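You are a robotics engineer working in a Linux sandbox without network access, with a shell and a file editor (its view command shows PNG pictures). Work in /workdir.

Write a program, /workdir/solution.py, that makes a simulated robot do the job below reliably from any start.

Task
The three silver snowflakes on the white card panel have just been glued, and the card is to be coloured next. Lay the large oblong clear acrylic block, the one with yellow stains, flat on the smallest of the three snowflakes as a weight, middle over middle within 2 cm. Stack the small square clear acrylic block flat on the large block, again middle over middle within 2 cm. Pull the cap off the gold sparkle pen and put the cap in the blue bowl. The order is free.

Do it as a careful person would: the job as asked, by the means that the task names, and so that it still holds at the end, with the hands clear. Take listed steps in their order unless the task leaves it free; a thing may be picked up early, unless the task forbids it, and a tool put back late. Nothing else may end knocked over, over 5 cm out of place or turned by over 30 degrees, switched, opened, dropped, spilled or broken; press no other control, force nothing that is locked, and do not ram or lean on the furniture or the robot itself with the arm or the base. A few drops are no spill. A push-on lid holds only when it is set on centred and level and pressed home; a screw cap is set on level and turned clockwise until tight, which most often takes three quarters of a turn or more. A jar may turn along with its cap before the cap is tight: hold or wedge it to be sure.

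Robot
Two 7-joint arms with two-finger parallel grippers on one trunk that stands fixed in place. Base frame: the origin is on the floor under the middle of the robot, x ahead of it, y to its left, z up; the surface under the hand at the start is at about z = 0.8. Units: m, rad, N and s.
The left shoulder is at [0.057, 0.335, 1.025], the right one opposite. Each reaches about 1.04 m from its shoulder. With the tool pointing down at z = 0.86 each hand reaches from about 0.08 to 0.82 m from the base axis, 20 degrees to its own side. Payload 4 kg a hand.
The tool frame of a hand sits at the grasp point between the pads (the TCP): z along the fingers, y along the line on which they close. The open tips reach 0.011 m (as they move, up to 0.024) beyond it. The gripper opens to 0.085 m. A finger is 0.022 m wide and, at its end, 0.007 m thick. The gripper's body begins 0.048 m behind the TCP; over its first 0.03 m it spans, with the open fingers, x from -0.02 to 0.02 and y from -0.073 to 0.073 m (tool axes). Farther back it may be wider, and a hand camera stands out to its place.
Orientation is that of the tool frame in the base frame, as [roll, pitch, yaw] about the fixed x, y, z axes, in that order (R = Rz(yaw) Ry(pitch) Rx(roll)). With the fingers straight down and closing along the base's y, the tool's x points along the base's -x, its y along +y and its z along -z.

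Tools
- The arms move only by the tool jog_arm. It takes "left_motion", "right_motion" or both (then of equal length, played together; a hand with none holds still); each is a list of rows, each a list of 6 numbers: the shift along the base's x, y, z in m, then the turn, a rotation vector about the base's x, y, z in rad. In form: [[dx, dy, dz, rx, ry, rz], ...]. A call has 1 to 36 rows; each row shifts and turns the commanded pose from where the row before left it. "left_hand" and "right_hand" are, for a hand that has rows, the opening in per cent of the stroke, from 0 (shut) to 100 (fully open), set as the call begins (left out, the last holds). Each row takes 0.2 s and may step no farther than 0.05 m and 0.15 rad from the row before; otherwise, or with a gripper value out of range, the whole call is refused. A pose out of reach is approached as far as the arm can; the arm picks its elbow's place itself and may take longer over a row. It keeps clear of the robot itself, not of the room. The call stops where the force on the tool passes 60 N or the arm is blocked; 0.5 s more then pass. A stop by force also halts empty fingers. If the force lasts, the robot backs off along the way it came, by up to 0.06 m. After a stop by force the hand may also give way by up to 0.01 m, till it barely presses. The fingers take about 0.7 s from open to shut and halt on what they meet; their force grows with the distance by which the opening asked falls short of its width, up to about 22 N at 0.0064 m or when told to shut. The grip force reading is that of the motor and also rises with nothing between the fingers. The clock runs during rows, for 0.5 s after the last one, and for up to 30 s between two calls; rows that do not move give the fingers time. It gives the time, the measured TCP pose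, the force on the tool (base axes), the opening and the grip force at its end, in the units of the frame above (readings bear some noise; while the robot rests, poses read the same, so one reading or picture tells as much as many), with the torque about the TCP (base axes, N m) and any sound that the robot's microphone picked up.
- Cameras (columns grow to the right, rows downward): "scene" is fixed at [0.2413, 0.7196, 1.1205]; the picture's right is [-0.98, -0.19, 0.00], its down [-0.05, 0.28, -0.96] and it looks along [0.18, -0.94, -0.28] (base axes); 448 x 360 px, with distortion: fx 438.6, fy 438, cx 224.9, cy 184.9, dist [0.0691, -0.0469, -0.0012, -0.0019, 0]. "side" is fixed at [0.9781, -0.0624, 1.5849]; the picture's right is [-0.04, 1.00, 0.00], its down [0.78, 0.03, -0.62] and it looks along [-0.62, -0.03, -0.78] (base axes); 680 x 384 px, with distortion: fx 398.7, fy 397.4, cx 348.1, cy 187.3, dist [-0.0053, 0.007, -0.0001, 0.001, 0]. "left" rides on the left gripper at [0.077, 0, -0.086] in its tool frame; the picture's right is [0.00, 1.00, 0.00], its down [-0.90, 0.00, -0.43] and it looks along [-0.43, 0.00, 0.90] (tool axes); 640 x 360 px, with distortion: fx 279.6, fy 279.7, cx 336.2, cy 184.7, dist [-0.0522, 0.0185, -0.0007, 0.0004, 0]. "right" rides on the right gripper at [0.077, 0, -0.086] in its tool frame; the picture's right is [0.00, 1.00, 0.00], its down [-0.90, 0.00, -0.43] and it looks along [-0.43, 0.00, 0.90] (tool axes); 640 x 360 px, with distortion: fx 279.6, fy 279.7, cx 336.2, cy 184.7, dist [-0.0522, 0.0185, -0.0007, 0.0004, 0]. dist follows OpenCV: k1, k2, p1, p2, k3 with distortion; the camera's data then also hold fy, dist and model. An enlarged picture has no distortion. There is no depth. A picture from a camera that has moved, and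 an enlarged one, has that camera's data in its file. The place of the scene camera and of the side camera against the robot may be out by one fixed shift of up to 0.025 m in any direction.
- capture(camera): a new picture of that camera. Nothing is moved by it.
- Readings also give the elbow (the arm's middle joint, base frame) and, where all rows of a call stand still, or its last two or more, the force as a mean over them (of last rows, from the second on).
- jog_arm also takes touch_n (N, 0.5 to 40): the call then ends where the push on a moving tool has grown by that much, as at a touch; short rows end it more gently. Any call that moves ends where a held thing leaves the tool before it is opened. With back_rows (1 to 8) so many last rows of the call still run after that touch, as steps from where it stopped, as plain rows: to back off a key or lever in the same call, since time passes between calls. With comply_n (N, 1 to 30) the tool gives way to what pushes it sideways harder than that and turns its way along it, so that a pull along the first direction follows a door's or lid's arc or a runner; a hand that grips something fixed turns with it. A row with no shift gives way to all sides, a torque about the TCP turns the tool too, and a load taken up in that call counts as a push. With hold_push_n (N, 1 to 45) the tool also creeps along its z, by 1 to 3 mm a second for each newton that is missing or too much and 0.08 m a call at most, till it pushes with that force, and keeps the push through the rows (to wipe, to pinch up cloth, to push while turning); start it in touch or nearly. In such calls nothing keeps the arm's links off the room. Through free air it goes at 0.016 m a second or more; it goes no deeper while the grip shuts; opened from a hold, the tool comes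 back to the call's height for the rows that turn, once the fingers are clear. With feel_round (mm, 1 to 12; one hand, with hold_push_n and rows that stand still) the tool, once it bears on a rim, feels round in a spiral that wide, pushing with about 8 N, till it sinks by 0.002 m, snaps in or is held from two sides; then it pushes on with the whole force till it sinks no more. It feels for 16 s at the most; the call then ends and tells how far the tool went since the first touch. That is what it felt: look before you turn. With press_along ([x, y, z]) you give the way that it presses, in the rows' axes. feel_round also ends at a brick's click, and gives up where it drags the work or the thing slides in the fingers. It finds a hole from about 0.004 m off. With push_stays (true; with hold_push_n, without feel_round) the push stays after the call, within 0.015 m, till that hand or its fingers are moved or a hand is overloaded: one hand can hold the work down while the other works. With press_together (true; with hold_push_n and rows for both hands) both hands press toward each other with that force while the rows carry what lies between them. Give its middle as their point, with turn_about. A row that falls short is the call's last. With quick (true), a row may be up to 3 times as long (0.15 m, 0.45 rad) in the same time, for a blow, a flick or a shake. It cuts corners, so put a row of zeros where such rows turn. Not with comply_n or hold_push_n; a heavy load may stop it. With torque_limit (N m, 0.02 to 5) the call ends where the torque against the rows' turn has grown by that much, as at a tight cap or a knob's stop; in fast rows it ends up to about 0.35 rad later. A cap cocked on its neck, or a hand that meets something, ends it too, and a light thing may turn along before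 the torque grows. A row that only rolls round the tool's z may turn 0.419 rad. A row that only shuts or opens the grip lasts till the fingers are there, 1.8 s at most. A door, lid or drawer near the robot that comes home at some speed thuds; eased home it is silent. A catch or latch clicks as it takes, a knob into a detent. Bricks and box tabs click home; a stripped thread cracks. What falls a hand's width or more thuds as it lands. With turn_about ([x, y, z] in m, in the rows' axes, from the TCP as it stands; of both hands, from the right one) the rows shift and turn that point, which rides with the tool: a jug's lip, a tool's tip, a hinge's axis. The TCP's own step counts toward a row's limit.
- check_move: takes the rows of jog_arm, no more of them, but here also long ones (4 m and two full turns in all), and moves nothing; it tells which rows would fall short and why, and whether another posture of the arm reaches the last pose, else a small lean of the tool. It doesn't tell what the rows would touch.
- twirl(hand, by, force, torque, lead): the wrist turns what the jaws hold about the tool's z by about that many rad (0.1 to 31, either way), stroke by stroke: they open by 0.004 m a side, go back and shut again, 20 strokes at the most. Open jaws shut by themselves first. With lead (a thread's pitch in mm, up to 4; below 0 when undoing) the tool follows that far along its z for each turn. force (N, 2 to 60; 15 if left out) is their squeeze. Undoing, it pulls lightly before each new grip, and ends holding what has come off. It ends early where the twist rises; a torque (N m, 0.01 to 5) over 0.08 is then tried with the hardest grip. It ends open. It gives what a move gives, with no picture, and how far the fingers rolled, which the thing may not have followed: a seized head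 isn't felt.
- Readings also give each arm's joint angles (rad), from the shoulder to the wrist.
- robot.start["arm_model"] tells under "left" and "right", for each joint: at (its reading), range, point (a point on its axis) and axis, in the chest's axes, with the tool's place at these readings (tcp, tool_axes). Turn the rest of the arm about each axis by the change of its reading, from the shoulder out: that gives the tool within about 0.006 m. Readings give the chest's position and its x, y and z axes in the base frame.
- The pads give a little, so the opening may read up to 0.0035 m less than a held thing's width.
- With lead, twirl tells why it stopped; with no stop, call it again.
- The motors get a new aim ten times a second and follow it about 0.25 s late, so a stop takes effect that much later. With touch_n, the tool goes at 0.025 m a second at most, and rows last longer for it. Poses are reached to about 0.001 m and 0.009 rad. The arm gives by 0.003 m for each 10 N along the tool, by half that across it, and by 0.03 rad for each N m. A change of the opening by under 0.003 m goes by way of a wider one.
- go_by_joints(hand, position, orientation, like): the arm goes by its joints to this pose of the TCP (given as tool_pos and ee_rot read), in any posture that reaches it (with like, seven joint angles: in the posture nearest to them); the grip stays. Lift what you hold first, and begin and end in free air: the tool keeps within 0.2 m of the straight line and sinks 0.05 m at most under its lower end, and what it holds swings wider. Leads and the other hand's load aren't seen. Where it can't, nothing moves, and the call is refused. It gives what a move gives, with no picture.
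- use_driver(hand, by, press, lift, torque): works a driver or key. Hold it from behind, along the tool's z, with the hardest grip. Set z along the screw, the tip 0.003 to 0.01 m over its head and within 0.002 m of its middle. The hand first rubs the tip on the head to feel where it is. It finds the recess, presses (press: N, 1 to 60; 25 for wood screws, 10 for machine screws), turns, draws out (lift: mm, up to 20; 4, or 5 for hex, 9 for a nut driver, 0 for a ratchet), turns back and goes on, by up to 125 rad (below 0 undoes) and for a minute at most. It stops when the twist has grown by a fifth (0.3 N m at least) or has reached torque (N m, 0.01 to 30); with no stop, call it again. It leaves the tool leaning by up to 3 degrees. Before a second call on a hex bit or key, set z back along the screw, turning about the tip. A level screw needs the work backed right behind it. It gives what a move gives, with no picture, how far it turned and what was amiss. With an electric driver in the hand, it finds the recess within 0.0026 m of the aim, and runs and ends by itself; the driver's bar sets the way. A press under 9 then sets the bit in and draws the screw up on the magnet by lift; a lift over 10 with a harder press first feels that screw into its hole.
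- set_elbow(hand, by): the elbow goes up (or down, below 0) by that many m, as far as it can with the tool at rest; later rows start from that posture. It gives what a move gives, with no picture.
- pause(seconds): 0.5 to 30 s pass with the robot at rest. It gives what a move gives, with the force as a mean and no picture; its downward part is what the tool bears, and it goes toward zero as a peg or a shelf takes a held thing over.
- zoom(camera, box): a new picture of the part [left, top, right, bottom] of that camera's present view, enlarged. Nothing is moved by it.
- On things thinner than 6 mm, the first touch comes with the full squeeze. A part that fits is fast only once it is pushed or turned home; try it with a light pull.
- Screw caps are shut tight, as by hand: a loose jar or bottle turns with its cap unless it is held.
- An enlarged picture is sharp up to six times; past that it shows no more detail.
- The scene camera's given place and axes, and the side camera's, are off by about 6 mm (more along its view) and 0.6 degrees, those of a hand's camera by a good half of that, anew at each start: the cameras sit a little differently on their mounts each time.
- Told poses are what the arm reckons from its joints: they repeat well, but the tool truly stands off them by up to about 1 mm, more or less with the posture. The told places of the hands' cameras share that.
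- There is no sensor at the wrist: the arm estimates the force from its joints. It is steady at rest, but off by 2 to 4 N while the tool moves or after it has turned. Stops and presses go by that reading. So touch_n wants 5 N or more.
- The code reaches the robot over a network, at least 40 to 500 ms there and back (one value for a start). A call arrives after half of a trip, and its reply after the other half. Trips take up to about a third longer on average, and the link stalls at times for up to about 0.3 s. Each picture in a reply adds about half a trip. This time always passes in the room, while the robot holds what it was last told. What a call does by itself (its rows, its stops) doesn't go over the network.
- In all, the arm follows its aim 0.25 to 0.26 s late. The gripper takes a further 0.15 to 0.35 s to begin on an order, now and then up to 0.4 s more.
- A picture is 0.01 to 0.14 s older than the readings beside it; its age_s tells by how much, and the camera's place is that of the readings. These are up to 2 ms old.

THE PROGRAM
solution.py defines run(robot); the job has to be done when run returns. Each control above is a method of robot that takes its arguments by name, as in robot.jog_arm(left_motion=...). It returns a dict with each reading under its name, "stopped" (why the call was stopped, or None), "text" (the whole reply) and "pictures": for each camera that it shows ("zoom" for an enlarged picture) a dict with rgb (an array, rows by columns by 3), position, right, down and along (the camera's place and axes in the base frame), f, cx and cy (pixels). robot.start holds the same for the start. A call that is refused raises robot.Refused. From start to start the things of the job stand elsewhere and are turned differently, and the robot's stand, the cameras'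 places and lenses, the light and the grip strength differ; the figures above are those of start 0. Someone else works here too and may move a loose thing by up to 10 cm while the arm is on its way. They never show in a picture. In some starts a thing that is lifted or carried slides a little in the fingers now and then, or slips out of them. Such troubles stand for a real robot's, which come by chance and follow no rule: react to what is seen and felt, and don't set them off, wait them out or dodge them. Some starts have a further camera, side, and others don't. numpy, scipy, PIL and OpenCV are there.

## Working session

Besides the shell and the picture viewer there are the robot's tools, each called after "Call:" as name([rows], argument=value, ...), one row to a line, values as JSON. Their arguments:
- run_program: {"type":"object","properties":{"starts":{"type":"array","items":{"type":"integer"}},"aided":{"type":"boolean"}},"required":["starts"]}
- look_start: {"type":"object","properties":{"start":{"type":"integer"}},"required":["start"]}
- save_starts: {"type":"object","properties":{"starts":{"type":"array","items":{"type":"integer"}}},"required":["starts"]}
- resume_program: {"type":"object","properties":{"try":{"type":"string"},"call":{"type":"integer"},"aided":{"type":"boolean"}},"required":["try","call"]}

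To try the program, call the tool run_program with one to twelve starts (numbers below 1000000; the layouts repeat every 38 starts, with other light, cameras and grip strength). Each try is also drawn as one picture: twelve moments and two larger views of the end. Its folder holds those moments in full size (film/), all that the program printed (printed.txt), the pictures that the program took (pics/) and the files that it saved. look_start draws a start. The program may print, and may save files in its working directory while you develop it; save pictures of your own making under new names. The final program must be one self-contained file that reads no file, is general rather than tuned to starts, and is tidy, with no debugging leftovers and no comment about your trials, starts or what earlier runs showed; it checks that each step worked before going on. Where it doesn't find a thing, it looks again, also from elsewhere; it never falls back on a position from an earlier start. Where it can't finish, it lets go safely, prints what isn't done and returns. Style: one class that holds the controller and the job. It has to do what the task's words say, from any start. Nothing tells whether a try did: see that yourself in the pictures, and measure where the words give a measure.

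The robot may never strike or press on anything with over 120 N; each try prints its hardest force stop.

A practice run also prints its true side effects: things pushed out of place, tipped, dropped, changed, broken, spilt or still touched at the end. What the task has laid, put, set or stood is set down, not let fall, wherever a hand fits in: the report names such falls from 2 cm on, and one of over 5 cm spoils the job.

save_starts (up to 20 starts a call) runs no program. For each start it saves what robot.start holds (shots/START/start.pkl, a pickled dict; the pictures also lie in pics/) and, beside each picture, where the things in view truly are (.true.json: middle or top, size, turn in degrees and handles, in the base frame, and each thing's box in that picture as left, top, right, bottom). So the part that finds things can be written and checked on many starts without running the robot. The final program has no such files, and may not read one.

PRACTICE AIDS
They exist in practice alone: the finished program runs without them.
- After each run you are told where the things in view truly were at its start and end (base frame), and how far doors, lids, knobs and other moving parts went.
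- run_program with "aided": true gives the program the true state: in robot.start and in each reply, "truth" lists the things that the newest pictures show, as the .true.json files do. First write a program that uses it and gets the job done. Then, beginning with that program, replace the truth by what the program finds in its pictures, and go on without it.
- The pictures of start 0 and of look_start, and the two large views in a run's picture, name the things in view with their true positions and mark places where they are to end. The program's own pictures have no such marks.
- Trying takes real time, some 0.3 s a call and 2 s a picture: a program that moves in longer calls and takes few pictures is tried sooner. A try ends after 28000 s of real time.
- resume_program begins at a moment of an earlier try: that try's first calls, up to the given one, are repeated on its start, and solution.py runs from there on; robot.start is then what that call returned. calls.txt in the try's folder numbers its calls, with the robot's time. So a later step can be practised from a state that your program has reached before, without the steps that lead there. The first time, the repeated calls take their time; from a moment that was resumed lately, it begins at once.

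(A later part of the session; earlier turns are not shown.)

View /workdir/runs/019_start381/film.png

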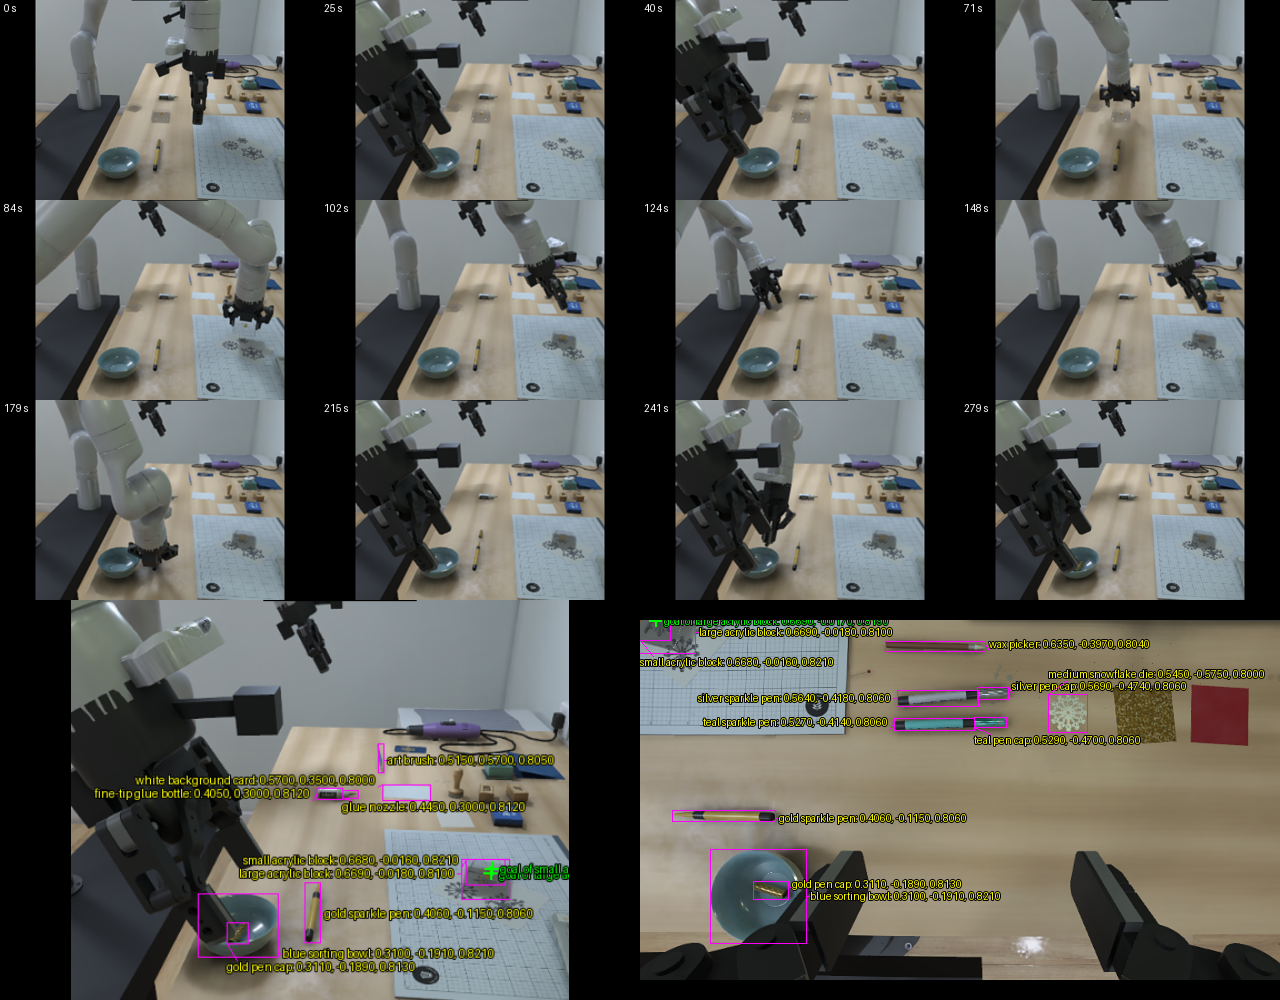

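Call:
run_program(starts=[396,398,399,400,401,402,403,404,405])

```text
start 396: the program ran to its end; ended at 399 s after 186 calls; force stops 0; side effects: none; picture: runs/020_start396/film.png
truly, at the start (base frame, m): large acrylic block middle [0.355, -0.192, 0.806], turned -90.0 degrees; small silver snowflake middle [0.719, -0.017, 0.804], turned -67.0 degrees; small acrylic block middle [0.359, 0.237, 0.805], turned -162.0 degrees; gold sparkle pen middle [0.456, -0.116, 0.806], turned -90.0 degrees; blue sorting bowl middle [0.402, -0.532, 0.821], turned -96.0 degrees; fine-tip glue bottle middle [0.456, 0.3, 0.812], turned -90.0 degrees; glue nozzle middle [0.495, 0.3, 0.812], turned -90.0 degrees; gold pen cap middle [0.456, -0.06, 0.806], turned -90.0 degrees; teal sparkle pen middle [0.577, -0.415, 0.806], turned 92.0 degrees; silver sparkle pen middle [0.614, -0.418, 0.806], turned 95.0 degrees; wax picker middle [0.685, -0.397, 0.804], turned -3.0 degrees; teal pen cap middle [0.579, -0.47, 0.806], turned 92.0 degrees; medium silver snowflake middle [0.677, -0.048, 0.804], turned -88.0 degrees; silver pen cap middle [0.619, -0.474, 0.806], turned 95.0 degrees; large silver snowflake middle [0.734, -0.084, 0.804], turned -33.0 degrees; white card panel middle [0.718, -0.055, 0.804], turned -129.0 degrees
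truly, at the end (base frame, m): large acrylic block middle [0.719, -0.017, 0.81], turned -55.0 degrees; small silver snowflake middle [0.719, -0.017, 0.804], turned -67.0 degrees; small acrylic block middle [0.721, -0.016, 0.821], turned -176.0 degrees; gold sparkle pen middle [0.457, -0.115, 0.806], turned -90.0 degrees; blue sorting bowl middle [0.402, -0.532, 0.821], turned -96.0 degrees; gold pen cap middle [0.403, -0.532, 0.813], turned -104.0 degrees; fine-tip glue bottle middle [0.456, 0.3, 0.812], turned -90.0 degrees; glue nozzle middle [0.495, 0.3, 0.812], turned -90.0 degrees; teal pen cap middle [0.579, -0.47, 0.806], turned 92.0 degrees; teal sparkle pen middle [0.577, -0.415, 0.806], turned 92.0 degrees; art brush middle [0.565, 0.57, 0.805], turned -88.0 degrees; silver sparkle pen middle [0.614, -0.418, 0.806], turned 95.0 degrees; silver pen cap middle [0.619, -0.474, 0.806], turned 95.0 degrees; medium snowflake die middle [0.595, -0.575, 0.8], turned -90.0 degrees; white background card middle [0.62, 0.35, 0.8], turned -94.0 degrees; red stopper pin middle [0.648, -0.295, 0.802], turned -165.0 degrees
truly, parts that move: die press crank turns from 0 (shut) to 1440 (open) degrees: 0 at the start, 0 to 0 on the way, 0 at the end
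Slipped out of the left hand: large
Slipped out of the left hand: large
Slipped out of the left hand: large
Slipped out of the right hand: cap
Done.

start 398: the program ran to its end; ended at 376 s after 149 calls; force stops 0; side effects: none; picture: runs/020_start398/film.png
truly, at the start (base frame, m): large acrylic block middle [0.418, -0.18, 0.806], turned -90.0 degrees; small silver snowflake middle [0.769, -0.017, 0.804], turned -67.0 degrees; small acrylic block middle [0.386, 0.028, 0.805], turned -68.0 degrees; gold sparkle pen middle [0.506, -0.116, 0.806], turned -90.0 degrees; blue sorting bowl middle [0.432, -0.426, 0.821], turned -163.0 degrees; fine-tip glue bottle middle [0.506, 0.3, 0.812], turned -90.0 degrees; gold pen cap middle [0.506, -0.06, 0.806], turned -90.0 degrees; glue nozzle middle [0.545, 0.3, 0.812], turned -90.0 degrees; teal sparkle pen middle [0.627, -0.415, 0.806], turned 92.0 degrees; silver sparkle pen middle [0.664, -0.418, 0.806], turned 95.0 degrees; teal pen cap middle [0.629, -0.47, 0.806], turned 92.0 degrees; silver pen cap middle [0.669, -0.474, 0.806], turned 95.0 degrees; wax picker middle [0.735, -0.397, 0.804], turned -3.0 degrees; white background card middle [0.67, 0.35, 0.8], turned -94.0 degrees; cream note card middle [0.755, 0.225, 0.8], turned -87.0 degrees; medium silver snowflake middle [0.727, -0.048, 0.804], turned -88.0 degrees
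truly, at the end (base frame, m): large acrylic block middle [0.771, -0.015, 0.81], turned -30.0 degrees; small silver snowflake middle [0.769, -0.017, 0.804], turned -67.0 degrees; small acrylic block middle [0.769, -0.014, 0.821], turned -43.0 degrees; gold sparkle pen middle [0.505, -0.116, 0.806], turned -89.0 degrees; blue sorting bowl middle [0.432, -0.426, 0.821], turned -163.0 degrees; gold pen cap middle [0.43, -0.427, 0.813], turned -141.0 degrees; fine-tip glue bottle middle [0.506, 0.3, 0.812], turned -90.0 degrees; glue nozzle middle [0.545, 0.3, 0.812], turned -90.0 degrees; teal pen cap middle [0.629, -0.47, 0.806], turned 92.0 degrees; teal sparkle pen middle [0.627, -0.415, 0.806], turned 92.0 degrees; art brush middle [0.615, 0.57, 0.805], turned -88.0 degrees; silver sparkle pen middle [0.664, -0.418, 0.806], turned 95.0 degrees; silver pen cap middle [0.669, -0.474, 0.806], turned 95.0 degrees; medium snowflake die middle [0.645, -0.575, 0.8], turned -90.0 degrees; white background card middle [0.67, 0.35, 0.8], turned -94.0 degrees; gold glitter card middle [0.645, -0.68, 0.8], turned -86.0 degrees
Slipped out of the right hand: small
Done.

start 399: the program ran to its end; ended at 324 s after 153 calls; force stops 0; side effects: none; picture: runs/020_start399/film.png
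truly, at the start (base frame, m): large acrylic block middle [0.48, -0.037, 0.806], turned -90.0 degrees; small silver snowflake middle [0.669, -0.067, 0.804], turned -67.0 degrees; small acrylic block middle [0.277, 0.147, 0.805], turned 38.0 degrees; gold sparkle pen middle [0.406, -0.166, 0.806], turned -90.0 degrees; blue sorting bowl middle [0.407, -0.47, 0.821], turned 110.0 degrees; glue nozzle middle [0.445, 0.25, 0.812], turned -90.0 degrees; fine-tip glue bottle middle [0.406, 0.25, 0.812], turned -90.0 degrees; gold pen cap middle [0.406, -0.11, 0.806], turned -90.0 degrees; white background card middle [0.57, 0.3, 0.8], turned -94.0 degrees; cream note card middle [0.655, 0.175, 0.8], turned -87.0 degrees; ink blending tool middle [0.675, 0.285, 0.832], turned -90.0 degrees; medium silver snowflake middle [0.627, -0.098, 0.804], turned -88.0 degrees; white card panel middle [0.668, -0.105, 0.804], turned -129.0 degrees; grid paper pad middle [0.674, -0.111, 0.802], turned -90.0 degrees; large silver snowflake middle [0.684, -0.134, 0.804], turned -33.0 degrees; blue ink pad lid middle [0.755, 0.175, 0.812], turned -95.0 degrees
truly, at the end (base frame, m): large acrylic block middle [0.671, -0.067, 0.81], turned -74.0 degrees; small silver snowflake middle [0.669, -0.067, 0.804], turned -67.0 degrees; small acrylic block middle [0.668, -0.067, 0.821], turned -5.0 degrees; gold sparkle pen middle [0.407, -0.166, 0.806], turned -90.0 degrees; blue sorting bowl middle [0.407, -0.47, 0.821], turned 110.0 degrees; gold pen cap middle [0.408, -0.468, 0.813], turned 179.0 degrees; teal sparkle pen middle [0.527, -0.465, 0.806], turned 92.0 degrees; art brush middle [0.515, 0.52, 0.805], turned -88.0 degrees; teal pen cap middle [0.529, -0.52, 0.806], turned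 92.0 degrees; silver sparkle pen middle [0.564, -0.468, 0.806], turned 95.0 degrees; fine-tip glue bottle middle [0.406, 0.25, 0.812], turned -90.0 degrees; glue nozzle middle [0.445, 0.25, 0.812], turned -90.0 degrees; silver pen cap middle [0.569, -0.524, 0.806], turned 95.0 degrees; medium snowflake die middle [0.545, -0.625, 0.8], turned -90.0 degrees; white background card middle [0.57, 0.3, 0.8], turned -94.0 degrees; wax picker middle [0.635, -0.447, 0.804], turned -3.0 degrees
Slipped out of the left hand: large
Done.

start 400: the program ran to its end; ended at 303 s after 121 calls; force stops 0; side effects: none; picture: runs/020_start400/film.png
truly, at the start (base frame, m): large acrylic block middle [0.402, -0.152, 0.806], turned -90.0 degrees; small silver snowflake middle [0.769, -0.017, 0.804], turned -67.0 degrees; small acrylic block middle [0.414, -0.042, 0.805], turned 85.0 degrees; gold sparkle pen middle [0.506, -0.116, 0.806], turned -90.0 degrees; blue sorting bowl middle [0.404, -0.565, 0.821], turned -40.0 degrees; fine-tip glue bottle middle [0.506, 0.3, 0.812], turned -90.0 degrees; glue nozzle middle [0.545, 0.3, 0.812], turned -90.0 degrees; gold pen cap middle [0.506, -0.06, 0.806], turned -90.0 degrees; teal sparkle pen middle [0.627, -0.415, 0.806], turned 92.0 degrees; white background card middle [0.67, 0.35, 0.8], turned -94.0 degrees; silver sparkle pen middle [0.664, -0.418, 0.806], turned 95.0 degrees; cream note card middle [0.755, 0.225, 0.8], turned -87.0 degrees; medium silver snowflake middle [0.727, -0.048, 0.804], turned -88.0 degrees; teal pen cap middle [0.629, -0.47, 0.806], turned 92.0 degrees
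truly, at the end (base frame, m): large acrylic block middle [0.769, -0.018, 0.81], turned -30.0 degrees; small silver snowflake middle [0.769, -0.017, 0.804], turned -67.0 degrees; small acrylic block middle [0.768, -0.018, 0.821], turned 69.0 degrees; gold sparkle pen middle [0.506, -0.116, 0.806], turned -90.0 degrees; blue sorting bowl middle [0.404, -0.565, 0.821], turned -40.0 degrees; gold pen cap middle [0.406, -0.566, 0.813], turned -90.0 degrees; fine-tip glue bottle middle [0.506, 0.3, 0.812], turned -90.0 degrees; glue nozzle middle [0.545, 0.3, 0.812], turned -90.0 degrees; teal pen cap middle [0.629, -0.47, 0.806], turned 92.0 degrees; teal sparkle pen middle [0.627, -0.415, 0.806], turned 92.0 degrees; art brush middle [0.615, 0.57, 0.805], turned -88.0 degrees; silver sparkle pen middle [0.664, -0.418, 0.806], turned 95.0 degrees; silver pen cap middle [0.669, -0.474, 0.806], turned 95.0 degrees; medium snowflake die middle [0.645, -0.575, 0.8], turned -90.0 degrees; white background card middle [0.67, 0.35, 0.8], turned -94.0 degrees; red stopper pin middle [0.698, -0.295, 0.802], turned -165.0 degrees
truly, parts that move: die press crank turns from 0 (shut) to 1440 (open) degrees: 0 at the start, 0 to 0 on the way, 0 at the end
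Done.

start 401: the program ran to its end; ended at 362 s after 148 calls; force stops 0; side effects: none; picture: runs/020_start401/film.png
truly, at the start (base frame, m): large acrylic block middle [0.308, 0.215, 0.806], turned -90.0 degrees; small silver snowflake middle [0.669, 0.033, 0.804], turned -67.0 degrees; small acrylic block middle [0.393, 0.148, 0.805], turned 18.0 degrees; gold sparkle pen middle [0.406, -0.066, 0.806], turned -90.0 degrees; blue sorting bowl middle [0.309, -0.393, 0.821], turned -26.0 degrees; gold pen cap middle [0.406, -0.01, 0.806], turned -90.0 degrees; glue nozzle middle [0.445, 0.35, 0.812], turned -90.0 degrees; fine-tip glue bottle middle [0.406, 0.35, 0.812], turned -90.0 degrees; medium silver snowflake middle [0.627, 0.002, 0.804], turned -88.0 degrees; white background card middle [0.57, 0.4, 0.8], turned -94.0 degrees; white card panel middle [0.668, -0.005, 0.804], turned -129.0 degrees; grid paper pad middle [0.674, -0.011, 0.802], turned -90.0 degrees; large silver snowflake middle [0.684, -0.034, 0.804], turned -33.0 degrees; cream note card middle [0.655, 0.275, 0.8], turned -87.0 degrees; ink blending tool middle [0.675, 0.385, 0.832], turned -90.0 degrees; teal sparkle pen middle [0.527, -0.365, 0.806], turned 92.0 degrees
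truly, at the end (base frame, m): large acrylic block middle [0.669, 0.028, 0.81], turned -110.0 degrees; small silver snowflake middle [0.669, 0.033, 0.804], turned -67.0 degrees; small acrylic block middle [0.666, 0.025, 0.821], turned 3.0 degrees; gold sparkle pen middle [0.407, -0.066, 0.806], turned -90.0 degrees; blue sorting bowl middle [0.309, -0.393, 0.821], turned -26.0 degrees; gold pen cap middle [0.307, -0.392, 0.813], turned -59.0 degrees; fine-tip glue bottle middle [0.406, 0.35, 0.812], turned -90.0 degrees; glue nozzle middle [0.445, 0.35, 0.812], turned -90.0 degrees; teal pen cap middle [0.529, -0.42, 0.806], turned 92.0 degrees; teal sparkle pen middle [0.527, -0.365, 0.806], turned 92.0 degrees; medium snowflake die middle [0.545, -0.525, 0.8], turned -90.0 degrees; silver pen cap middle [0.569, -0.424, 0.806], turned 95.0 degrees; white background card middle [0.57, 0.4, 0.8], turned -94.0 degrees; silver sparkle pen middle [0.564, -0.368, 0.806], turned 95.0 degrees; art brush middle [0.515, 0.62, 0.805], turned -88.0 degrees; gold glitter card middle [0.545, -0.63, 0.8], turned -86.0 degrees
truly, parts that move: die press crank turns from 0 (shut) to 1440 (open) degrees: 0 at the start, 0 to 0 on the way, 0 at the end
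Done.

start 402: the program ran to its end; ended at 276 s after 120 calls; force stops 0; side effects: none; picture: runs/020_start402/film.png
truly, at the start (base frame, m): large acrylic block middle [0.35, 0.167, 0.806], turned -90.0 degrees; small silver snowflake middle [0.719, 0.033, 0.804], turned -67.0 degrees; small acrylic block middle [0.519, 0.275, 0.805], turned 2.0 degrees; gold sparkle pen middle [0.456, -0.066, 0.806], turned -90.0 degrees; blue sorting bowl middle [0.487, -0.269, 0.821], turned -6.0 degrees; fine-tip glue bottle middle [0.456, 0.35, 0.812], turned -90.0 degrees; glue nozzle middle [0.495, 0.35, 0.812], turned -90.0 degrees; gold pen cap middle [0.456, -0.01, 0.806], turned -90.0 degrees; white background card middle [0.62, 0.4, 0.8], turned -94.0 degrees; cream note card middle [0.705, 0.275, 0.8], turned -87.0 degrees; ink blending tool middle [0.725, 0.385, 0.832], turned -90.0 degrees; medium silver snowflake middle [0.677, 0.002, 0.804], turned -88.0 degrees; noel stamp middle [0.785, 0.37, 0.813], turned -100.0 degrees; blue ink pad lid middle [0.805, 0.275, 0.812], turned -95.0 degrees; blue ink pad middle [0.805, 0.275, 0.807], turned -95.0 degrees; art brush middle [0.565, 0.62, 0.805], turned -88.0 degrees
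truly, at the end (base frame, m): large acrylic block middle [0.72, 0.032, 0.81], turned -120.0 degrees; small silver snowflake middle [0.719, 0.033, 0.804], turned -67.0 degrees; small acrylic block middle [0.715, 0.035, 0.821], turned -40.0 degrees; gold sparkle pen middle [0.457, -0.066, 0.806], turned -90.0 degrees; blue sorting bowl middle [0.487, -0.269, 0.821], turned -6.0 degrees; fine-tip glue bottle middle [0.456, 0.35, 0.812], turned -90.0 degrees; glue nozzle middle [0.495, 0.35, 0.812], turned -90.0 degrees; teal pen cap middle [0.579, -0.42, 0.806], turned 92.0 degrees; gold pen cap middle [0.487, -0.267, 0.813], turned -50.0 degrees; teal sparkle pen middle [0.577, -0.365, 0.806], turned 92.0 degrees; medium snowflake die middle [0.595, -0.525, 0.8], turned -90.0 degrees; silver pen cap middle [0.619, -0.424, 0.806], turned 95.0 degrees; art brush middle [0.565, 0.62, 0.805], turned -88.0 degrees; white background card middle [0.62, 0.4, 0.8], turned -94.0 degrees; silver sparkle pen middle [0.614, -0.368, 0.806], turned 95.0 degrees; gold glitter card middle [0.595, -0.63, 0.8], turned -86.0 degrees
Slipped out of the right hand: small
Done.

start 403: the program ran to its end; ended at 382 s after 166 calls; force stops 0; side effects: none; picture: runs/020_start403/film.png
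truly, at the start (base frame, m): large acrylic block middle [0.388, 0.194, 0.806], turned -90.0 degrees; small silver snowflake middle [0.669, -0.017, 0.804], turned -67.0 degrees; small acrylic block middle [0.301, -0.023, 0.805], turned -139.0 degrees; gold sparkle pen middle [0.406, -0.116, 0.806], turned -90.0 degrees; blue sorting bowl middle [0.302, -0.476, 0.821], turned 106.0 degrees; glue nozzle middle [0.445, 0.3, 0.812], turned -90.0 degrees; fine-tip glue bottle middle [0.406, 0.3, 0.812], turned -90.0 degrees; cream note card middle [0.655, 0.225, 0.8], turned -87.0 degrees; white background card middle [0.57, 0.35, 0.8], turned -94.0 degrees; gold pen cap middle [0.406, -0.06, 0.806], turned -90.0 degrees; ink blending tool middle [0.675, 0.335, 0.832], turned -90.0 degrees; blue ink pad lid middle [0.755, 0.225, 0.812], turned -95.0 degrees; noel stamp middle [0.735, 0.32, 0.813], turned -100.0 degrees; blue ink pad middle [0.755, 0.225, 0.807], turned -95.0 degrees; medium silver snowflake middle [0.627, -0.048, 0.804], turned -88.0 degrees; teal sparkle pen middle [0.527, -0.415, 0.806], turned 92.0 degrees
truly, at the end (base frame, m): large acrylic block middle [0.67, -0.014, 0.81], turned -84.0 degrees; small silver snowflake middle [0.669, -0.017, 0.804], turned -67.0 degrees; small acrylic block middle [0.671, -0.014, 0.821], turned -120.0 degrees; gold sparkle pen middle [0.406, -0.116, 0.806], turned -90.0 degrees; blue sorting bowl middle [0.302, -0.476, 0.821], turned 106.0 degrees; gold pen cap middle [0.304, -0.475, 0.813], turned 177.0 degrees; fine-tip glue bottle middle [0.406, 0.3, 0.812], turned -90.0 degrees; glue nozzle middle [0.445, 0.3, 0.812], turned -90.0 degrees; teal pen cap middle [0.529, -0.47, 0.806], turned 92.0 degrees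; teal sparkle pen middle [0.527, -0.415, 0.806], turned 92.0 degrees; silver sparkle pen middle [0.564, -0.418, 0.806], turned 95.0 degrees; silver pen cap middle [0.569, -0.474, 0.806], turned 95.0 degrees; medium snowflake die middle [0.545, -0.575, 0.8], turned -90.0 degrees; white background card middle [0.57, 0.35, 0.8], turned -94.0 degrees; wax picker middle [0.635, -0.397, 0.804], turned -3.0 degrees; red stopper pin middle [0.598, -0.295, 0.802], turned -165.0 degrees
Slipped out of the left hand: large
Slipped out of the left hand: small
Done.

start 404: the program ran to its end; ended at 320 s after 120 calls; force stops 0; side effects: none; picture: runs/020_start404/film.png
truly, at the start (base frame, m): large acrylic block middle [0.426, 0.023, 0.806], turned -90.0 degrees; small silver snowflake middle [0.769, -0.017, 0.804], turned -67.0 degrees; small acrylic block middle [0.573, -0.105, 0.805], turned 133.0 degrees; gold sparkle pen middle [0.506, -0.116, 0.806], turned -90.0 degrees; blue sorting bowl middle [0.441, -0.461, 0.821], turned -172.0 degrees; fine-tip glue bottle middle [0.506, 0.3, 0.812], turned -90.0 degrees; glue nozzle middle [0.545, 0.3, 0.812], turned -90.0 degrees; gold pen cap middle [0.506, -0.06, 0.806], turned -90.0 degrees; white background card middle [0.67, 0.35, 0.8], turned -94.0 degrees; cream note card middle [0.755, 0.225, 0.8], turned -87.0 degrees; medium silver snowflake middle [0.727, -0.048, 0.804], turned -88.0 degrees; ink blending tool middle [0.775, 0.335, 0.832], turned -90.0 degrees; white card panel middle [0.768, -0.055, 0.804], turned -129.0 degrees; blue ink pad lid middle [0.855, 0.225, 0.812], turned -95.0 degrees; grid paper pad middle [0.774, -0.061, 0.802], turned -90.0 degrees; blue ink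 pad middle [0.855, 0.225, 0.807], turned -95.0 degrees
truly, at the end (base frame, m): large acrylic block middle [0.77, -0.018, 0.81], turned -135.0 degrees; small silver snowflake middle [0.769, -0.017, 0.804], turned -67.0 degrees; small acrylic block middle [0.772, -0.017, 0.821], turned 149.0 degrees; gold sparkle pen middle [0.507, -0.116, 0.806], turned -90.0 degrees; blue sorting bowl middle [0.441, -0.461, 0.821], turned -172.0 degrees; gold pen cap middle [0.442, -0.462, 0.813], turned -146.0 degrees; fine-tip glue bottle middle [0.506, 0.3, 0.812], turned -90.0 degrees; glue nozzle middle [0.545, 0.3, 0.812], turned -90.0 degrees; teal pen cap middle [0.629, -0.47, 0.806], turned 92.0 degrees; teal sparkle pen middle [0.627, -0.415, 0.806], turned 92.0 degrees; art brush middle [0.615, 0.57, 0.805], turned -88.0 degrees; silver sparkle pen middle [0.664, -0.418, 0.806], turned 95.0 degrees; silver pen cap middle [0.669, -0.474, 0.806], turned 95.0 degrees; medium snowflake die middle [0.645, -0.575, 0.8], turned -90.0 degrees; white background card middle [0.67, 0.35, 0.8], turned -94.0 degrees; red stopper pin middle [0.698, -0.295, 0.802], turned -165.0 degrees
Done.

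start 405: the program ran to its end; ended at 309 s after 121 calls; force stops 0; side effects: none; picture: runs/020_start405/film.png
truly, at the start (base frame, m): large acrylic block middle [0.469, -0.147, 0.806], turned -90.0 degrees; small silver snowflake middle [0.669, -0.017, 0.804], turned -67.0 degrees; small acrylic block middle [0.38, 0.152, 0.805], turned 59.0 degrees; gold sparkle pen middle [0.406, -0.116, 0.806], turned -90.0 degrees; blue sorting bowl middle [0.363, -0.514, 0.821], turned 178.0 degrees; cream note card middle [0.655, 0.225, 0.8], turned -87.0 degrees; glue nozzle middle [0.445, 0.3, 0.812], turned -90.0 degrees; fine-tip glue bottle middle [0.406, 0.3, 0.812], turned -90.0 degrees; medium silver snowflake middle [0.627, -0.048, 0.804], turned -88.0 degrees; teal sparkle pen middle [0.527, -0.415, 0.806], turned 92.0 degrees; white background card middle [0.57, 0.35, 0.8], turned -94.0 degrees; gold pen cap middle [0.406, -0.06, 0.806], turned -90.0 degrees; silver sparkle pen middle [0.564, -0.418, 0.806], turned 95.0 degrees; ink blending tool middle [0.675, 0.335, 0.832], turned -90.0 degrees; white card panel middle [0.668, -0.055, 0.804], turned -129.0 degrees; blue ink pad lid middle [0.755, 0.225, 0.812], turned -95.0 degrees
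truly, at the end (base frame, m): large acrylic block middle [0.671, -0.018, 0.81], turned -60.0 degrees; small silver snowflake middle [0.669, -0.017, 0.804], turned -67.0 degrees; small acrylic block middle [0.671, -0.015, 0.821], turned 58.0 degrees; gold sparkle pen middle [0.405, -0.115, 0.806], turned -91.0 degrees; blue sorting bowl middle [0.363, -0.514, 0.821], turned 178.0 degrees; gold pen cap middle [0.362, -0.517, 0.813], turned -143.0 degrees; fine-tip glue bottle middle [0.406, 0.3, 0.812], turned -90.0 degrees; teal pen cap middle [0.529, -0.47, 0.806], turned 92.0 degrees; glue nozzle middle [0.445, 0.3, 0.812], turned -90.0 degrees; teal sparkle pen middle [0.527, -0.415, 0.806], turned 92.0 degrees; art brush middle [0.515, 0.57, 0.805], turned -88.0 degrees; silver sparkle pen middle [0.564, -0.418, 0.806], turned 95.0 degrees; silver pen cap middle [0.569, -0.474, 0.806], turned 95.0 degrees; medium snowflake die middle [0.545, -0.575, 0.8], turned -90.0 degrees; white background card middle [0.57, 0.35, 0.8], turned -94.0 degrees; wax picker middle [0.635, -0.397, 0.804], turned -3.0 degrees
Done.
```

Call:
run_program(starts=[406,407,409,410,411,413,414,415,417])

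```text
start 406: the program ran to its end; ended at 305 s after 121 calls; force stops 0; side effects: none; picture: runs/021_start406/film.png
truly, at the start (base frame, m): large acrylic block middle [0.442, -0.026, 0.806], turned -90.0 degrees; small silver snowflake middle [0.769, -0.017, 0.804], turned -67.0 degrees; small acrylic block middle [0.472, 0.147, 0.805], turned -50.0 degrees; gold sparkle pen middle [0.506, -0.116, 0.806], turned -90.0 degrees; blue sorting bowl middle [0.437, -0.279, 0.821], turned -102.0 degrees; fine-tip glue bottle middle [0.506, 0.3, 0.812], turned -90.0 degrees; glue nozzle middle [0.545, 0.3, 0.812], turned -90.0 degrees; gold pen cap middle [0.506, -0.06, 0.806], turned -90.0 degrees; white background card middle [0.67, 0.35, 0.8], turned -94.0 degrees; medium silver snowflake middle [0.727, -0.048, 0.804], turned -88.0 degrees; teal sparkle pen middle [0.627, -0.415, 0.806], turned 92.0 degrees; cream note card middle [0.755, 0.225, 0.8], turned -87.0 degrees; silver sparkle pen middle [0.664, -0.418, 0.806], turned 95.0 degrees; white card panel middle [0.768, -0.055, 0.804], turned -129.0 degrees; large silver snowflake middle [0.784, -0.084, 0.804], turned -33.0 degrees; grid paper pad middle [0.774, -0.061, 0.802], turned -90.0 degrees
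truly, at the end (base frame, m): large acrylic block middle [0.771, -0.012, 0.81], turned -43.0 degrees; small silver snowflake middle [0.769, -0.017, 0.804], turned -67.0 degrees; small acrylic block middle [0.77, -0.014, 0.821], turned -52.0 degrees; gold sparkle pen middle [0.506, -0.116, 0.806], turned -89.0 degrees; blue sorting bowl middle [0.437, -0.279, 0.821], turned -102.0 degrees; gold pen cap middle [0.438, -0.277, 0.813], turned -96.0 degrees; fine-tip glue bottle middle [0.506, 0.3, 0.812], turned -90.0 degrees; glue nozzle middle [0.545, 0.3, 0.812], turned -90.0 degrees; teal pen cap middle [0.629, -0.47, 0.806], turned 92.0 degrees; teal sparkle pen middle [0.627, -0.415, 0.806], turned 92.0 degrees; art brush middle [0.615, 0.57, 0.805], turned -88.0 degrees; silver sparkle pen middle [0.664, -0.418, 0.806], turned 95.0 degrees; silver pen cap middle [0.669, -0.474, 0.806], turned 95.0 degrees; medium snowflake die middle [0.645, -0.575, 0.8], turned -90.0 degrees; white background card middle [0.67, 0.35, 0.8], turned -94.0 degrees; gold glitter card middle [0.645, -0.68, 0.8], turned -86.0 degrees
Done.

start 407: the program ran to its end; ended at 326 s after 131 calls; force stops 0; side effects: none; picture: runs/021_start407/film.png
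truly, at the start (base frame, m): large acrylic block middle [0.308, -0.089, 0.806], turned -90.0 degrees; small silver snowflake middle [0.669, 0.033, 0.804], turned -67.0 degrees; small acrylic block middle [0.422, 0.099, 0.805], turned 13.0 degrees; gold sparkle pen middle [0.406, -0.066, 0.806], turned -90.0 degrees; blue sorting bowl middle [0.414, -0.408, 0.821], turned 80.0 degrees; teal sparkle pen middle [0.527, -0.365, 0.806], turned 92.0 degrees; silver sparkle pen middle [0.564, -0.368, 0.806], turned 95.0 degrees; wax picker middle [0.635, -0.347, 0.804], turned -3.0 degrees; gold pen cap middle [0.406, -0.01, 0.806], turned -90.0 degrees; teal pen cap middle [0.529, -0.42, 0.806], turned 92.0 degrees; medium silver snowflake middle [0.627, 0.002, 0.804], turned -88.0 degrees; silver pen cap middle [0.569, -0.424, 0.806], turned 95.0 degrees; large silver snowflake middle [0.684, -0.034, 0.804], turned -33.0 degrees; glue nozzle middle [0.445, 0.35, 0.812], turned -90.0 degrees; fine-tip glue bottle middle [0.406, 0.35, 0.812], turned -90.0 degrees; white card panel middle [0.668, -0.005, 0.804], turned -129.0 degrees
truly, at the end (base frame, m): large acrylic block middle [0.671, 0.033, 0.81], turned -92.0 degrees; small silver snowflake middle [0.669, 0.033, 0.804], turned -67.0 degrees; small acrylic block middle [0.674, 0.031, 0.821], turned 13.0 degrees; gold sparkle pen middle [0.407, -0.066, 0.806], turned -90.0 degrees; blue sorting bowl middle [0.414, -0.408, 0.821], turned 80.0 degrees; gold pen cap middle [0.413, -0.407, 0.813], turned -154.0 degrees; fine-tip glue bottle middle [0.406, 0.35, 0.812], turned -90.0 degrees; glue nozzle middle [0.445, 0.35, 0.812], turned -90.0 degrees; teal pen cap middle [0.529, -0.42, 0.806], turned 92.0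 degrees; teal sparkle pen middle [0.527, -0.365, 0.806], turned 92.0 degrees; medium snowflake die middle [0.545, -0.525, 0.8], turned -90.0 degrees; silver pen cap middle [0.569, -0.424, 0.806], turned 95.0 degrees; white background card middle [0.57, 0.4, 0.8], turned -94.0 degrees; silver sparkle pen middle [0.564, -0.368, 0.806], turned 95.0 degrees; art brush middle [0.515, 0.62, 0.805], turned -88.0 degrees; gold glitter card middle [0.545, -0.63, 0.8], turned -86.0 degrees
truly, parts that move: die press crank turns from 0 (shut) to 1440 (open) degrees: 0 at the start, 0 to 0 on the way, 0 at the end
Done.

start 409: the program ran to its end; ended at 315 s after 130 calls; force stops 0; side effects: none; picture: runs/021_start409/film.png
truly, at the start (base frame, m): large acrylic block middle [0.359, 0.046, 0.806], turned -90.0 degrees; small silver snowflake middle [0.669, -0.017, 0.804], turned -67.0 degrees; small acrylic block middle [0.276, 0.166, 0.805], turned -129.0 degrees; gold sparkle pen middle [0.406, -0.116, 0.806], turned -90.0 degrees; blue sorting bowl middle [0.308, -0.316, 0.821], turned 43.0 degrees; gold pen cap middle [0.406, -0.06, 0.806], turned -90.0 degrees; medium silver snowflake middle [0.627, -0.048, 0.804], turned -88.0 degrees; large silver snowflake middle [0.684, -0.084, 0.804], turned -33.0 degrees; white card panel middle [0.668, -0.055, 0.804], turned -129.0 degrees; grid paper pad middle [0.674, -0.061, 0.802], turned -90.0 degrees; fine-tip glue bottle middle [0.406, 0.3, 0.812], turned -90.0 degrees; glue nozzle middle [0.445, 0.3, 0.812], turned -90.0 degrees; teal sparkle pen middle [0.527, -0.415, 0.806], turned 92.0 degrees; silver sparkle pen middle [0.564, -0.418, 0.806], turned 95.0 degrees; wax picker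 middle [0.635, -0.397, 0.804], turned -3.0 degrees; aqua snowflake middle [0.781, -0.228, 0.817], turned -77.0 degrees
truly, at the end (base frame, m): large acrylic block middle [0.67, -0.019, 0.81], turned -90.0 degrees; small silver snowflake middle [0.669, -0.017, 0.804], turned -67.0 degrees; small acrylic block middle [0.671, -0.017, 0.821], turned -175.0 degrees; gold sparkle pen middle [0.407, -0.115, 0.806], turned -90.0 degrees; blue sorting bowl middle [0.308, -0.316, 0.821], turned 43.0 degrees; fine-tip glue bottle middle [0.406, 0.3, 0.812], turned -90.0 degrees; gold pen cap middle [0.309, -0.315, 0.813], turned -28.0 degrees; glue nozzle middle [0.445, 0.3, 0.812], turned -90.0 degrees; teal pen cap middle [0.529, -0.47, 0.806], turned 92.0 degrees; teal sparkle pen middle [0.527, -0.415, 0.806], turned 92.0 degrees; art brush middle [0.515, 0.57, 0.805], turned -88.0 degrees; silver sparkle pen middle [0.564, -0.418, 0.806], turned 95.0 degrees; silver pen cap middle [0.569, -0.474, 0.806], turned 95.0 degrees; medium snowflake die middle [0.545, -0.575, 0.8], turned -90.0 degrees; white background card middle [0.57, 0.35, 0.8], turned -94.0 degrees; wax picker middle [0.635, -0.397, 0.804], turned -3.0 degrees
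truly, parts that move: die press crank turns from 0 (shut) to 1440 (open) degrees: 0 at the start, 0 to 0 on the way, 0 at the end
Done.

start 410: the program ran to its end; ended at 357 s after 142 calls; force stops 0; side effects: none; picture: runs/021_start410/film.png
truly, at the start (base frame, m): large acrylic block middle [0.328, -0.163, 0.806], turned -90.0 degrees; small silver snowflake middle [0.719, -0.017, 0.804], turned -67.0 degrees; small acrylic block middle [0.436, 0.06, 0.805], turned -7.0 degrees; gold sparkle pen middle [0.456, -0.116, 0.806], turned -90.0 degrees; blue sorting bowl middle [0.37, -0.59, 0.821], turned -168.0 degrees; gold pen cap middle [0.456, -0.06, 0.806], turned -90.0 degrees; teal sparkle pen middle [0.577, -0.415, 0.806], turned 92.0 degrees; silver sparkle pen middle [0.614, -0.418, 0.806], turned 95.0 degrees; fine-tip glue bottle middle [0.456, 0.3, 0.812], turned -90.0 degrees; glue nozzle middle [0.495, 0.3, 0.812], turned -90.0 degrees; teal pen cap middle [0.579, -0.47, 0.806], turned 92.0 degrees; wax picker middle [0.685, -0.397, 0.804], turned -3.0 degrees; medium silver snowflake middle [0.677, -0.048, 0.804], turned -88.0 degrees; silver pen cap middle [0.619, -0.474, 0.806], turned 95.0 degrees; large silver snowflake middle [0.734, -0.084, 0.804], turned -33.0 degrees; white card panel middle [0.718, -0.055, 0.804], turned -129.0 degrees
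truly, at the end (base frame, m): large acrylic block middle [0.718, -0.016, 0.81], turned -65.0 degrees; small silver snowflake middle [0.72, -0.017, 0.804], turned -67.0 degrees; small acrylic block middle [0.719, -0.017, 0.821], turned -8.0 degrees; gold sparkle pen middle [0.455, -0.116, 0.806], turned -90.0 degrees; blue sorting bowl middle [0.37, -0.59, 0.821], turned -168.0 degrees; gold pen cap middle [0.371, -0.59, 0.813], turned -144.0 degrees; fine-tip glue bottle middle [0.456, 0.3, 0.812], turned -90.0 degrees; glue nozzle middle [0.495, 0.3, 0.812], turned -90.0 degrees; teal pen cap middle [0.579, -0.47, 0.806], turned 92.0 degrees; teal sparkle pen middle [0.577, -0.415, 0.806], turned 92.0 degrees; art brush middle [0.565, 0.57, 0.805], turned -88.0 degrees; silver sparkle pen middle [0.614, -0.418, 0.806], turned 95.0 degrees; silver pen cap middle [0.619, -0.474, 0.806], turned 95.0 degrees; medium snowflake die middle [0.595, -0.575, 0.8], turned -90.0 degrees; white background card middle [0.62, 0.35, 0.8], turned -94.0 degrees; red stopper pin middle [0.648, -0.295, 0.802], turned -165.0 degrees
truly, parts that move: die press crank turns from 0 (shut) to 1440 (open) degrees: 0 at the start, 0 to 0 on the way, 0 at the end
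Slipped out of the left hand: large
Done.

start 411: the program ran to its end; ended at 280 s after 121 calls; force stops 0; side effects: none; picture: runs/021_start411/film.png
truly, at the start (base frame, m): large acrylic block middle [0.428, 0.058, 0.806], turned -90.0 degrees; small silver snowflake middle [0.769, -0.017, 0.804], turned -67.0 degrees; small acrylic block middle [0.421, -0.074, 0.805], turned -104.0 degrees; gold sparkle pen middle [0.506, -0.116, 0.806], turned -90.0 degrees; blue sorting bowl middle [0.432, -0.319, 0.821], turned 79.0 degrees; gold pen cap middle [0.506, -0.06, 0.806], turned -90.0 degrees; fine-tip glue bottle middle [0.506, 0.3, 0.812], turned -90.0 degrees; teal sparkle pen middle [0.627, -0.415, 0.806], turned 92.0 degrees; glue nozzle middle [0.545, 0.3, 0.812], turned -90.0 degrees; silver sparkle pen middle [0.664, -0.418, 0.806], turned 95.0 degrees; teal pen cap middle [0.629, -0.47, 0.806], turned 92.0 degrees; medium silver snowflake middle [0.727, -0.048, 0.804], turned -88.0 degrees; wax picker middle [0.735, -0.397, 0.804], turned -3.0 degrees; silver pen cap middle [0.669, -0.474, 0.806], turned 95.0 degrees; large silver snowflake middle [0.784, -0.084, 0.804], turned -33.0 degrees; white card panel middle [0.768, -0.055, 0.804], turned -129.0 degrees
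truly, at the end (base frame, m): large acrylic block middle [0.768, -0.017, 0.81], turned -134.0 degrees; small silver snowflake middle [0.769, -0.017, 0.804], turned -67.0 degrees; small acrylic block middle [0.768, -0.016, 0.821], turned -102.0 degrees; gold sparkle pen middle [0.506, -0.116, 0.806], turned -90.0 degrees; blue sorting bowl middle [0.432, -0.319, 0.821], turned 79.0 degrees; gold pen cap middle [0.433, -0.319, 0.813], turned -22.0 degrees; fine-tip glue bottle middle [0.506, 0.3, 0.812], turned -90.0 degrees; glue nozzle middle [0.545, 0.3, 0.812], turned -90.0 degrees; teal pen cap middle [0.629, -0.47, 0.806], turned 92.0 degrees; teal sparkle pen middle [0.627, -0.415, 0.806], turned 92.0 degrees; art brush middle [0.615, 0.57, 0.805], turned -88.0 degrees; silver sparkle pen middle [0.664, -0.418, 0.806], turned 95.0 degrees; silver pen cap middle [0.669, -0.474, 0.806], turned 95.0 degrees; medium snowflake die middle [0.645, -0.575, 0.8], turned -90.0 degrees; white background card middle [0.67, 0.35, 0.8], turned -94.0 degrees; red stopper pin middle [0.698, -0.295, 0.802], turned -165.0 degrees
Done.

start 413: the program ran to its end; ended at 356 s after 157 calls; force stops 0; side effects: none; picture: runs/021_start413/film.png
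truly, at the start (base frame, m): large acrylic block middle [0.381, -0.179, 0.806], turned -90.0 degrees; small silver snowflake middle [0.769, -0.017, 0.804], turned -67.0 degrees; small acrylic block middle [0.596, 0.189, 0.805], turned -116.0 degrees; gold sparkle pen middle [0.506, -0.116, 0.806], turned -90.0 degrees; blue sorting bowl middle [0.43, -0.35, 0.821], turned -86.0 degrees; fine-tip glue bottle middle [0.506, 0.3, 0.812], turned -90.0 degrees; glue nozzle middle [0.545, 0.3, 0.812], turned -90.0 degrees; white background card middle [0.67, 0.35, 0.8], turned -94.0 degrees; teal sparkle pen middle [0.627, -0.415, 0.806], turned 92.0 degrees; cream note card middle [0.755, 0.225, 0.8], turned -87.0 degrees; gold pen cap middle [0.506, -0.06, 0.806], turned -90.0 degrees; silver sparkle pen middle [0.664, -0.418, 0.806], turned 95.0 degrees; teal pen cap middle [0.629, -0.47, 0.806], turned 92.0 degrees; ink blending tool middle [0.775, 0.335, 0.832], turned -90.0 degrees; silver pen cap middle [0.669, -0.474, 0.806], turned 95.0 degrees; wax picker middle [0.735, -0.397, 0.804], turned -3.0 degrees
truly, at the end (base frame, m): large acrylic block middle [0.77, -0.018, 0.81], turned -34.0 degrees; small silver snowflake middle [0.769, -0.017, 0.804], turned -67.0 degrees; small acrylic block middle [0.773, -0.018, 0.821], turned -145.0 degrees; gold sparkle pen middle [0.507, -0.115, 0.806], turned -90.0 degrees; blue sorting bowl middle [0.43, -0.35, 0.821], turned -86.0 degrees; gold pen cap middle [0.43, -0.35, 0.813], turned -77.0 degrees; fine-tip glue bottle middle [0.506, 0.3, 0.812], turned -90.0 degrees; glue nozzle middle [0.545, 0.3, 0.812], turned -90.0 degrees; teal pen cap middle [0.629, -0.47, 0.806], turned 92.0 degrees; teal sparkle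 pen middle [0.627, -0.415, 0.806], turned 92.0 degrees; art brush middle [0.615, 0.57, 0.805], turned -88.0 degrees; silver sparkle pen middle [0.664, -0.418, 0.806], turned 95.0 degrees; silver pen cap middle [0.669, -0.474, 0.806], turned 95.0 degrees; medium snowflake die middle [0.645, -0.575, 0.8], turned -90.0 degrees; white background card middle [0.67, 0.35, 0.8], turned -94.0 degrees; red stopper pin middle [0.698, -0.295, 0.802], turned -165.0 degrees
Slipped out of the left hand: large
Slipped out of the left hand: cap
Done.

start 414: the program ran to its end; ended at 299 s after 119 calls; force stops 0; side effects: none; picture: runs/021_start414/film.png
truly, at the start (base frame, m): large acrylic block middle [0.465, 0.102, 0.806], turned -90.0 degrees; small silver snowflake middle [0.719, -0.017, 0.804], turned -67.0 degrees; small acrylic block middle [0.517, 0.238, 0.805], turned -112.0 degrees; gold sparkle pen middle [0.456, -0.116, 0.806], turned -90.0 degrees; blue sorting bowl middle [0.455, -0.282, 0.821], turned -97.0 degrees; gold pen cap middle [0.456, -0.06, 0.806], turned -90.0 degrees; fine-tip glue bottle middle [0.455, 0.3, 0.812], turned -90.0 degrees; glue nozzle middle [0.495, 0.3, 0.812], turned -90.0 degrees; medium silver snowflake middle [0.677, -0.047, 0.804], turned -88.0 degrees; white background card middle [0.62, 0.35, 0.8], turned -94.0 degrees; white card panel middle [0.718, -0.055, 0.804], turned -129.0 degrees; grid paper pad middle [0.724, -0.061, 0.802], turned -90.0 degrees; large silver snowflake middle [0.734, -0.084, 0.804], turned -33.0 degrees; cream note card middle [0.705, 0.225, 0.8], turned -87.0 degrees; teal sparkle pen middle [0.577, -0.414, 0.806], turned 92.0 degrees; ink blending tool middle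 [0.725, 0.335, 0.832], turned -90.0 degrees
truly, at the end (base frame, m): large acrylic block middle [0.721, -0.015, 0.81], turned -119.0 degrees; small silver snowflake middle [0.719, -0.017, 0.804], turned -67.0 degrees; small acrylic block middle [0.722, -0.011, 0.821], turned -128.0 degrees; gold sparkle pen middle [0.456, -0.115, 0.806], turned -90.0 degrees; blue sorting bowl middle [0.455, -0.282, 0.821], turned -97.0 degrees; fine-tip glue bottle middle [0.455, 0.3, 0.812], turned -90.0 degrees; glue nozzle middle [0.495, 0.3, 0.812], turned -90.0 degrees; gold pen cap middle [0.457, -0.281, 0.813], turned -94.0 degrees; teal pen cap middle [0.579, -0.47, 0.806], turned 92.0 degrees; teal sparkle pen middle [0.577, -0.414, 0.806], turned 92.0 degrees; art brush middle [0.565, 0.57, 0.805], turned -88.0 degrees; silver sparkle pen middle [0.614, -0.418, 0.806], turned 95.0 degrees; silver pen cap middle [0.619, -0.474, 0.806], turned 95.0 degrees; medium snowflake die middle [0.595, -0.575, 0.8], turned -90.0 degrees; white background card middle [0.62, 0.35, 0.8], turned -94.0 degrees; red stopper pin middle [0.648, -0.295, 0.802], turned -165.0 degrees
Done.

start 415: the program ran to its end; ended at 287 s after 132 calls; force stops 0; side effects: none; picture: runs/021_start415/film.png
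truly, at the start (base frame, m): large acrylic block middle [0.385, -0.114, 0.806], turned -90.0 degrees; small silver snowflake middle [0.719, -0.017, 0.804], turned -67.0 degrees; small acrylic block middle [0.482, 0.014, 0.805], turned 147.0 degrees; gold sparkle pen middle [0.456, -0.116, 0.806], turned -90.0 degrees; blue sorting bowl middle [0.391, -0.364, 0.821], turned -19.0 degrees; gold pen cap middle [0.456, -0.06, 0.806], turned -90.0 degrees; fine-tip glue bottle middle [0.456, 0.3, 0.812], turned -90.0 degrees; teal sparkle pen middle [0.577, -0.415, 0.806], turned 92.0 degrees; glue nozzle middle [0.495, 0.3, 0.812], turned -90.0 degrees; silver sparkle pen middle [0.614, -0.418, 0.806], turned 95.0 degrees; wax picker middle [0.685, -0.397, 0.804], turned -3.0 degrees; teal pen cap middle [0.579, -0.47, 0.806], turned 92.0 degrees; medium silver snowflake middle [0.677, -0.048, 0.804], turned -88.0 degrees; silver pen cap middle [0.619, -0.474, 0.806], turned 95.0 degrees; large silver snowflake middle [0.734, -0.084, 0.804], turned -33.0 degrees; cream note card middle [0.705, 0.225, 0.8], turned -87.0 degrees
truly, at the end (base frame, m): large acrylic block middle [0.722, -0.018, 0.81], turned -104.0 degrees; small silver snowflake middle [0.719, -0.017, 0.804], turned -67.0 degrees; small acrylic block middle [0.722, -0.016, 0.821], turned 162.0 degrees; gold sparkle pen middle [0.457, -0.116, 0.806], turned -89.0 degrees; blue sorting bowl middle [0.391, -0.364, 0.821], turned -19.0 degrees; gold pen cap middle [0.391, -0.362, 0.813], turned -48.0 degrees; fine-tip glue bottle middle [0.456, 0.3, 0.812], turned -90.0 degrees; glue nozzle middle [0.495, 0.3, 0.812], turned -90.0 degrees; teal pen cap middle [0.579, -0.47, 0.806], turned 92.0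 degrees; teal sparkle pen middle [0.577, -0.415, 0.806], turned 92.0 degrees; art brush middle [0.565, 0.57, 0.805], turned -88.0 degrees; silver sparkle pen middle [0.614, -0.418, 0.806], turned 95.0 degrees; silver pen cap middle [0.619, -0.474, 0.806], turned 95.0 degrees; medium snowflake die middle [0.595, -0.575, 0.8], turned -90.0 degrees; white background card middle [0.62, 0.35, 0.8], turned -94.0 degrees; red stopper pin middle [0.648, -0.295, 0.802], turned -165.0 degrees
truly, parts that move: die press crank turns from 0 (shut) to 1440 (open) degrees: 0 at the start, 0 to 0 on the way, 0 at the end
Done.

start 417: the program ran to its end; ended at 286 s after 121 calls; force stops 0; side effects: none; picture: runs/021_start417/film.png
truly, at the start (base frame, m): large acrylic block middle [0.324, -0.161, 0.806], turned -90.0 degrees; small silver snowflake middle [0.719, -0.017, 0.804], turned -67.0 degrees; small acrylic block middle [0.454, 0.218, 0.805], turned 136.0 degrees; gold sparkle pen middle [0.456, -0.116, 0.806], turned -90.0 degrees; blue sorting bowl middle [0.432, -0.349, 0.821], turned 91.0 degrees; glue nozzle middle [0.495, 0.3, 0.812], turned -90.0 degrees; fine-tip glue bottle middle [0.456, 0.3, 0.812], turned -90.0 degrees; cream note card middle [0.705, 0.225, 0.8], turned -87.0 degrees; gold pen cap middle [0.456, -0.06, 0.806], turned -90.0 degrees; white background card middle [0.62, 0.35, 0.8], turned -94.0 degrees; medium silver snowflake middle [0.677, -0.048, 0.804], turned -88.0 degrees; ink blending tool middle [0.725, 0.335, 0.832], turned -90.0 degrees; white card panel middle [0.718, -0.055, 0.804], turned -129.0 degrees; blue ink pad lid middle [0.805, 0.225, 0.812], turned -95.0 degrees; grid paper pad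 middle [0.724, -0.061, 0.802], turned -90.0 degrees; blue ink pad middle [0.805, 0.225, 0.807], turned -95.0 degrees
truly, at the end (base frame, m): large acrylic block middle [0.719, -0.017, 0.81], turned -74.0 degrees; small silver snowflake middle [0.719, -0.017, 0.804], turned -67.0 degrees; small acrylic block middle [0.72, -0.018, 0.821], turned 137.0 degrees; gold sparkle pen middle [0.456, -0.116, 0.806], turned -90.0 degrees; blue sorting bowl middle [0.432, -0.349, 0.821], turned 91.0 degrees; gold pen cap middle [0.432, -0.346, 0.813], turned -10.0 degrees; fine-tip glue bottle middle [0.456, 0.3, 0.812], turned -90.0 degrees; glue nozzle middle [0.495, 0.3, 0.812], turned -90.0 degrees; teal pen cap middle [0.579, -0.47, 0.806], turned 92.0 degrees; teal sparkle pen middle [0.577, -0.415, 0.806], turned 92.0 degrees; art brush middle [0.565, 0.57, 0.805], turned -88.0 degrees; silver sparkle pen middle [0.614, -0.418, 0.806], turned 95.0 degrees; silver pen cap middle [0.619, -0.474, 0.806], turned 95.0 degrees; medium snowflake die middle [0.595, -0.575, 0.8], turned -90.0 degrees; white background card middle [0.62, 0.35, 0.8], turned -94.0 degrees; red stopper pin middle [0.648, -0.295, 0.802], turned -165.0 degrees
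Done.
```

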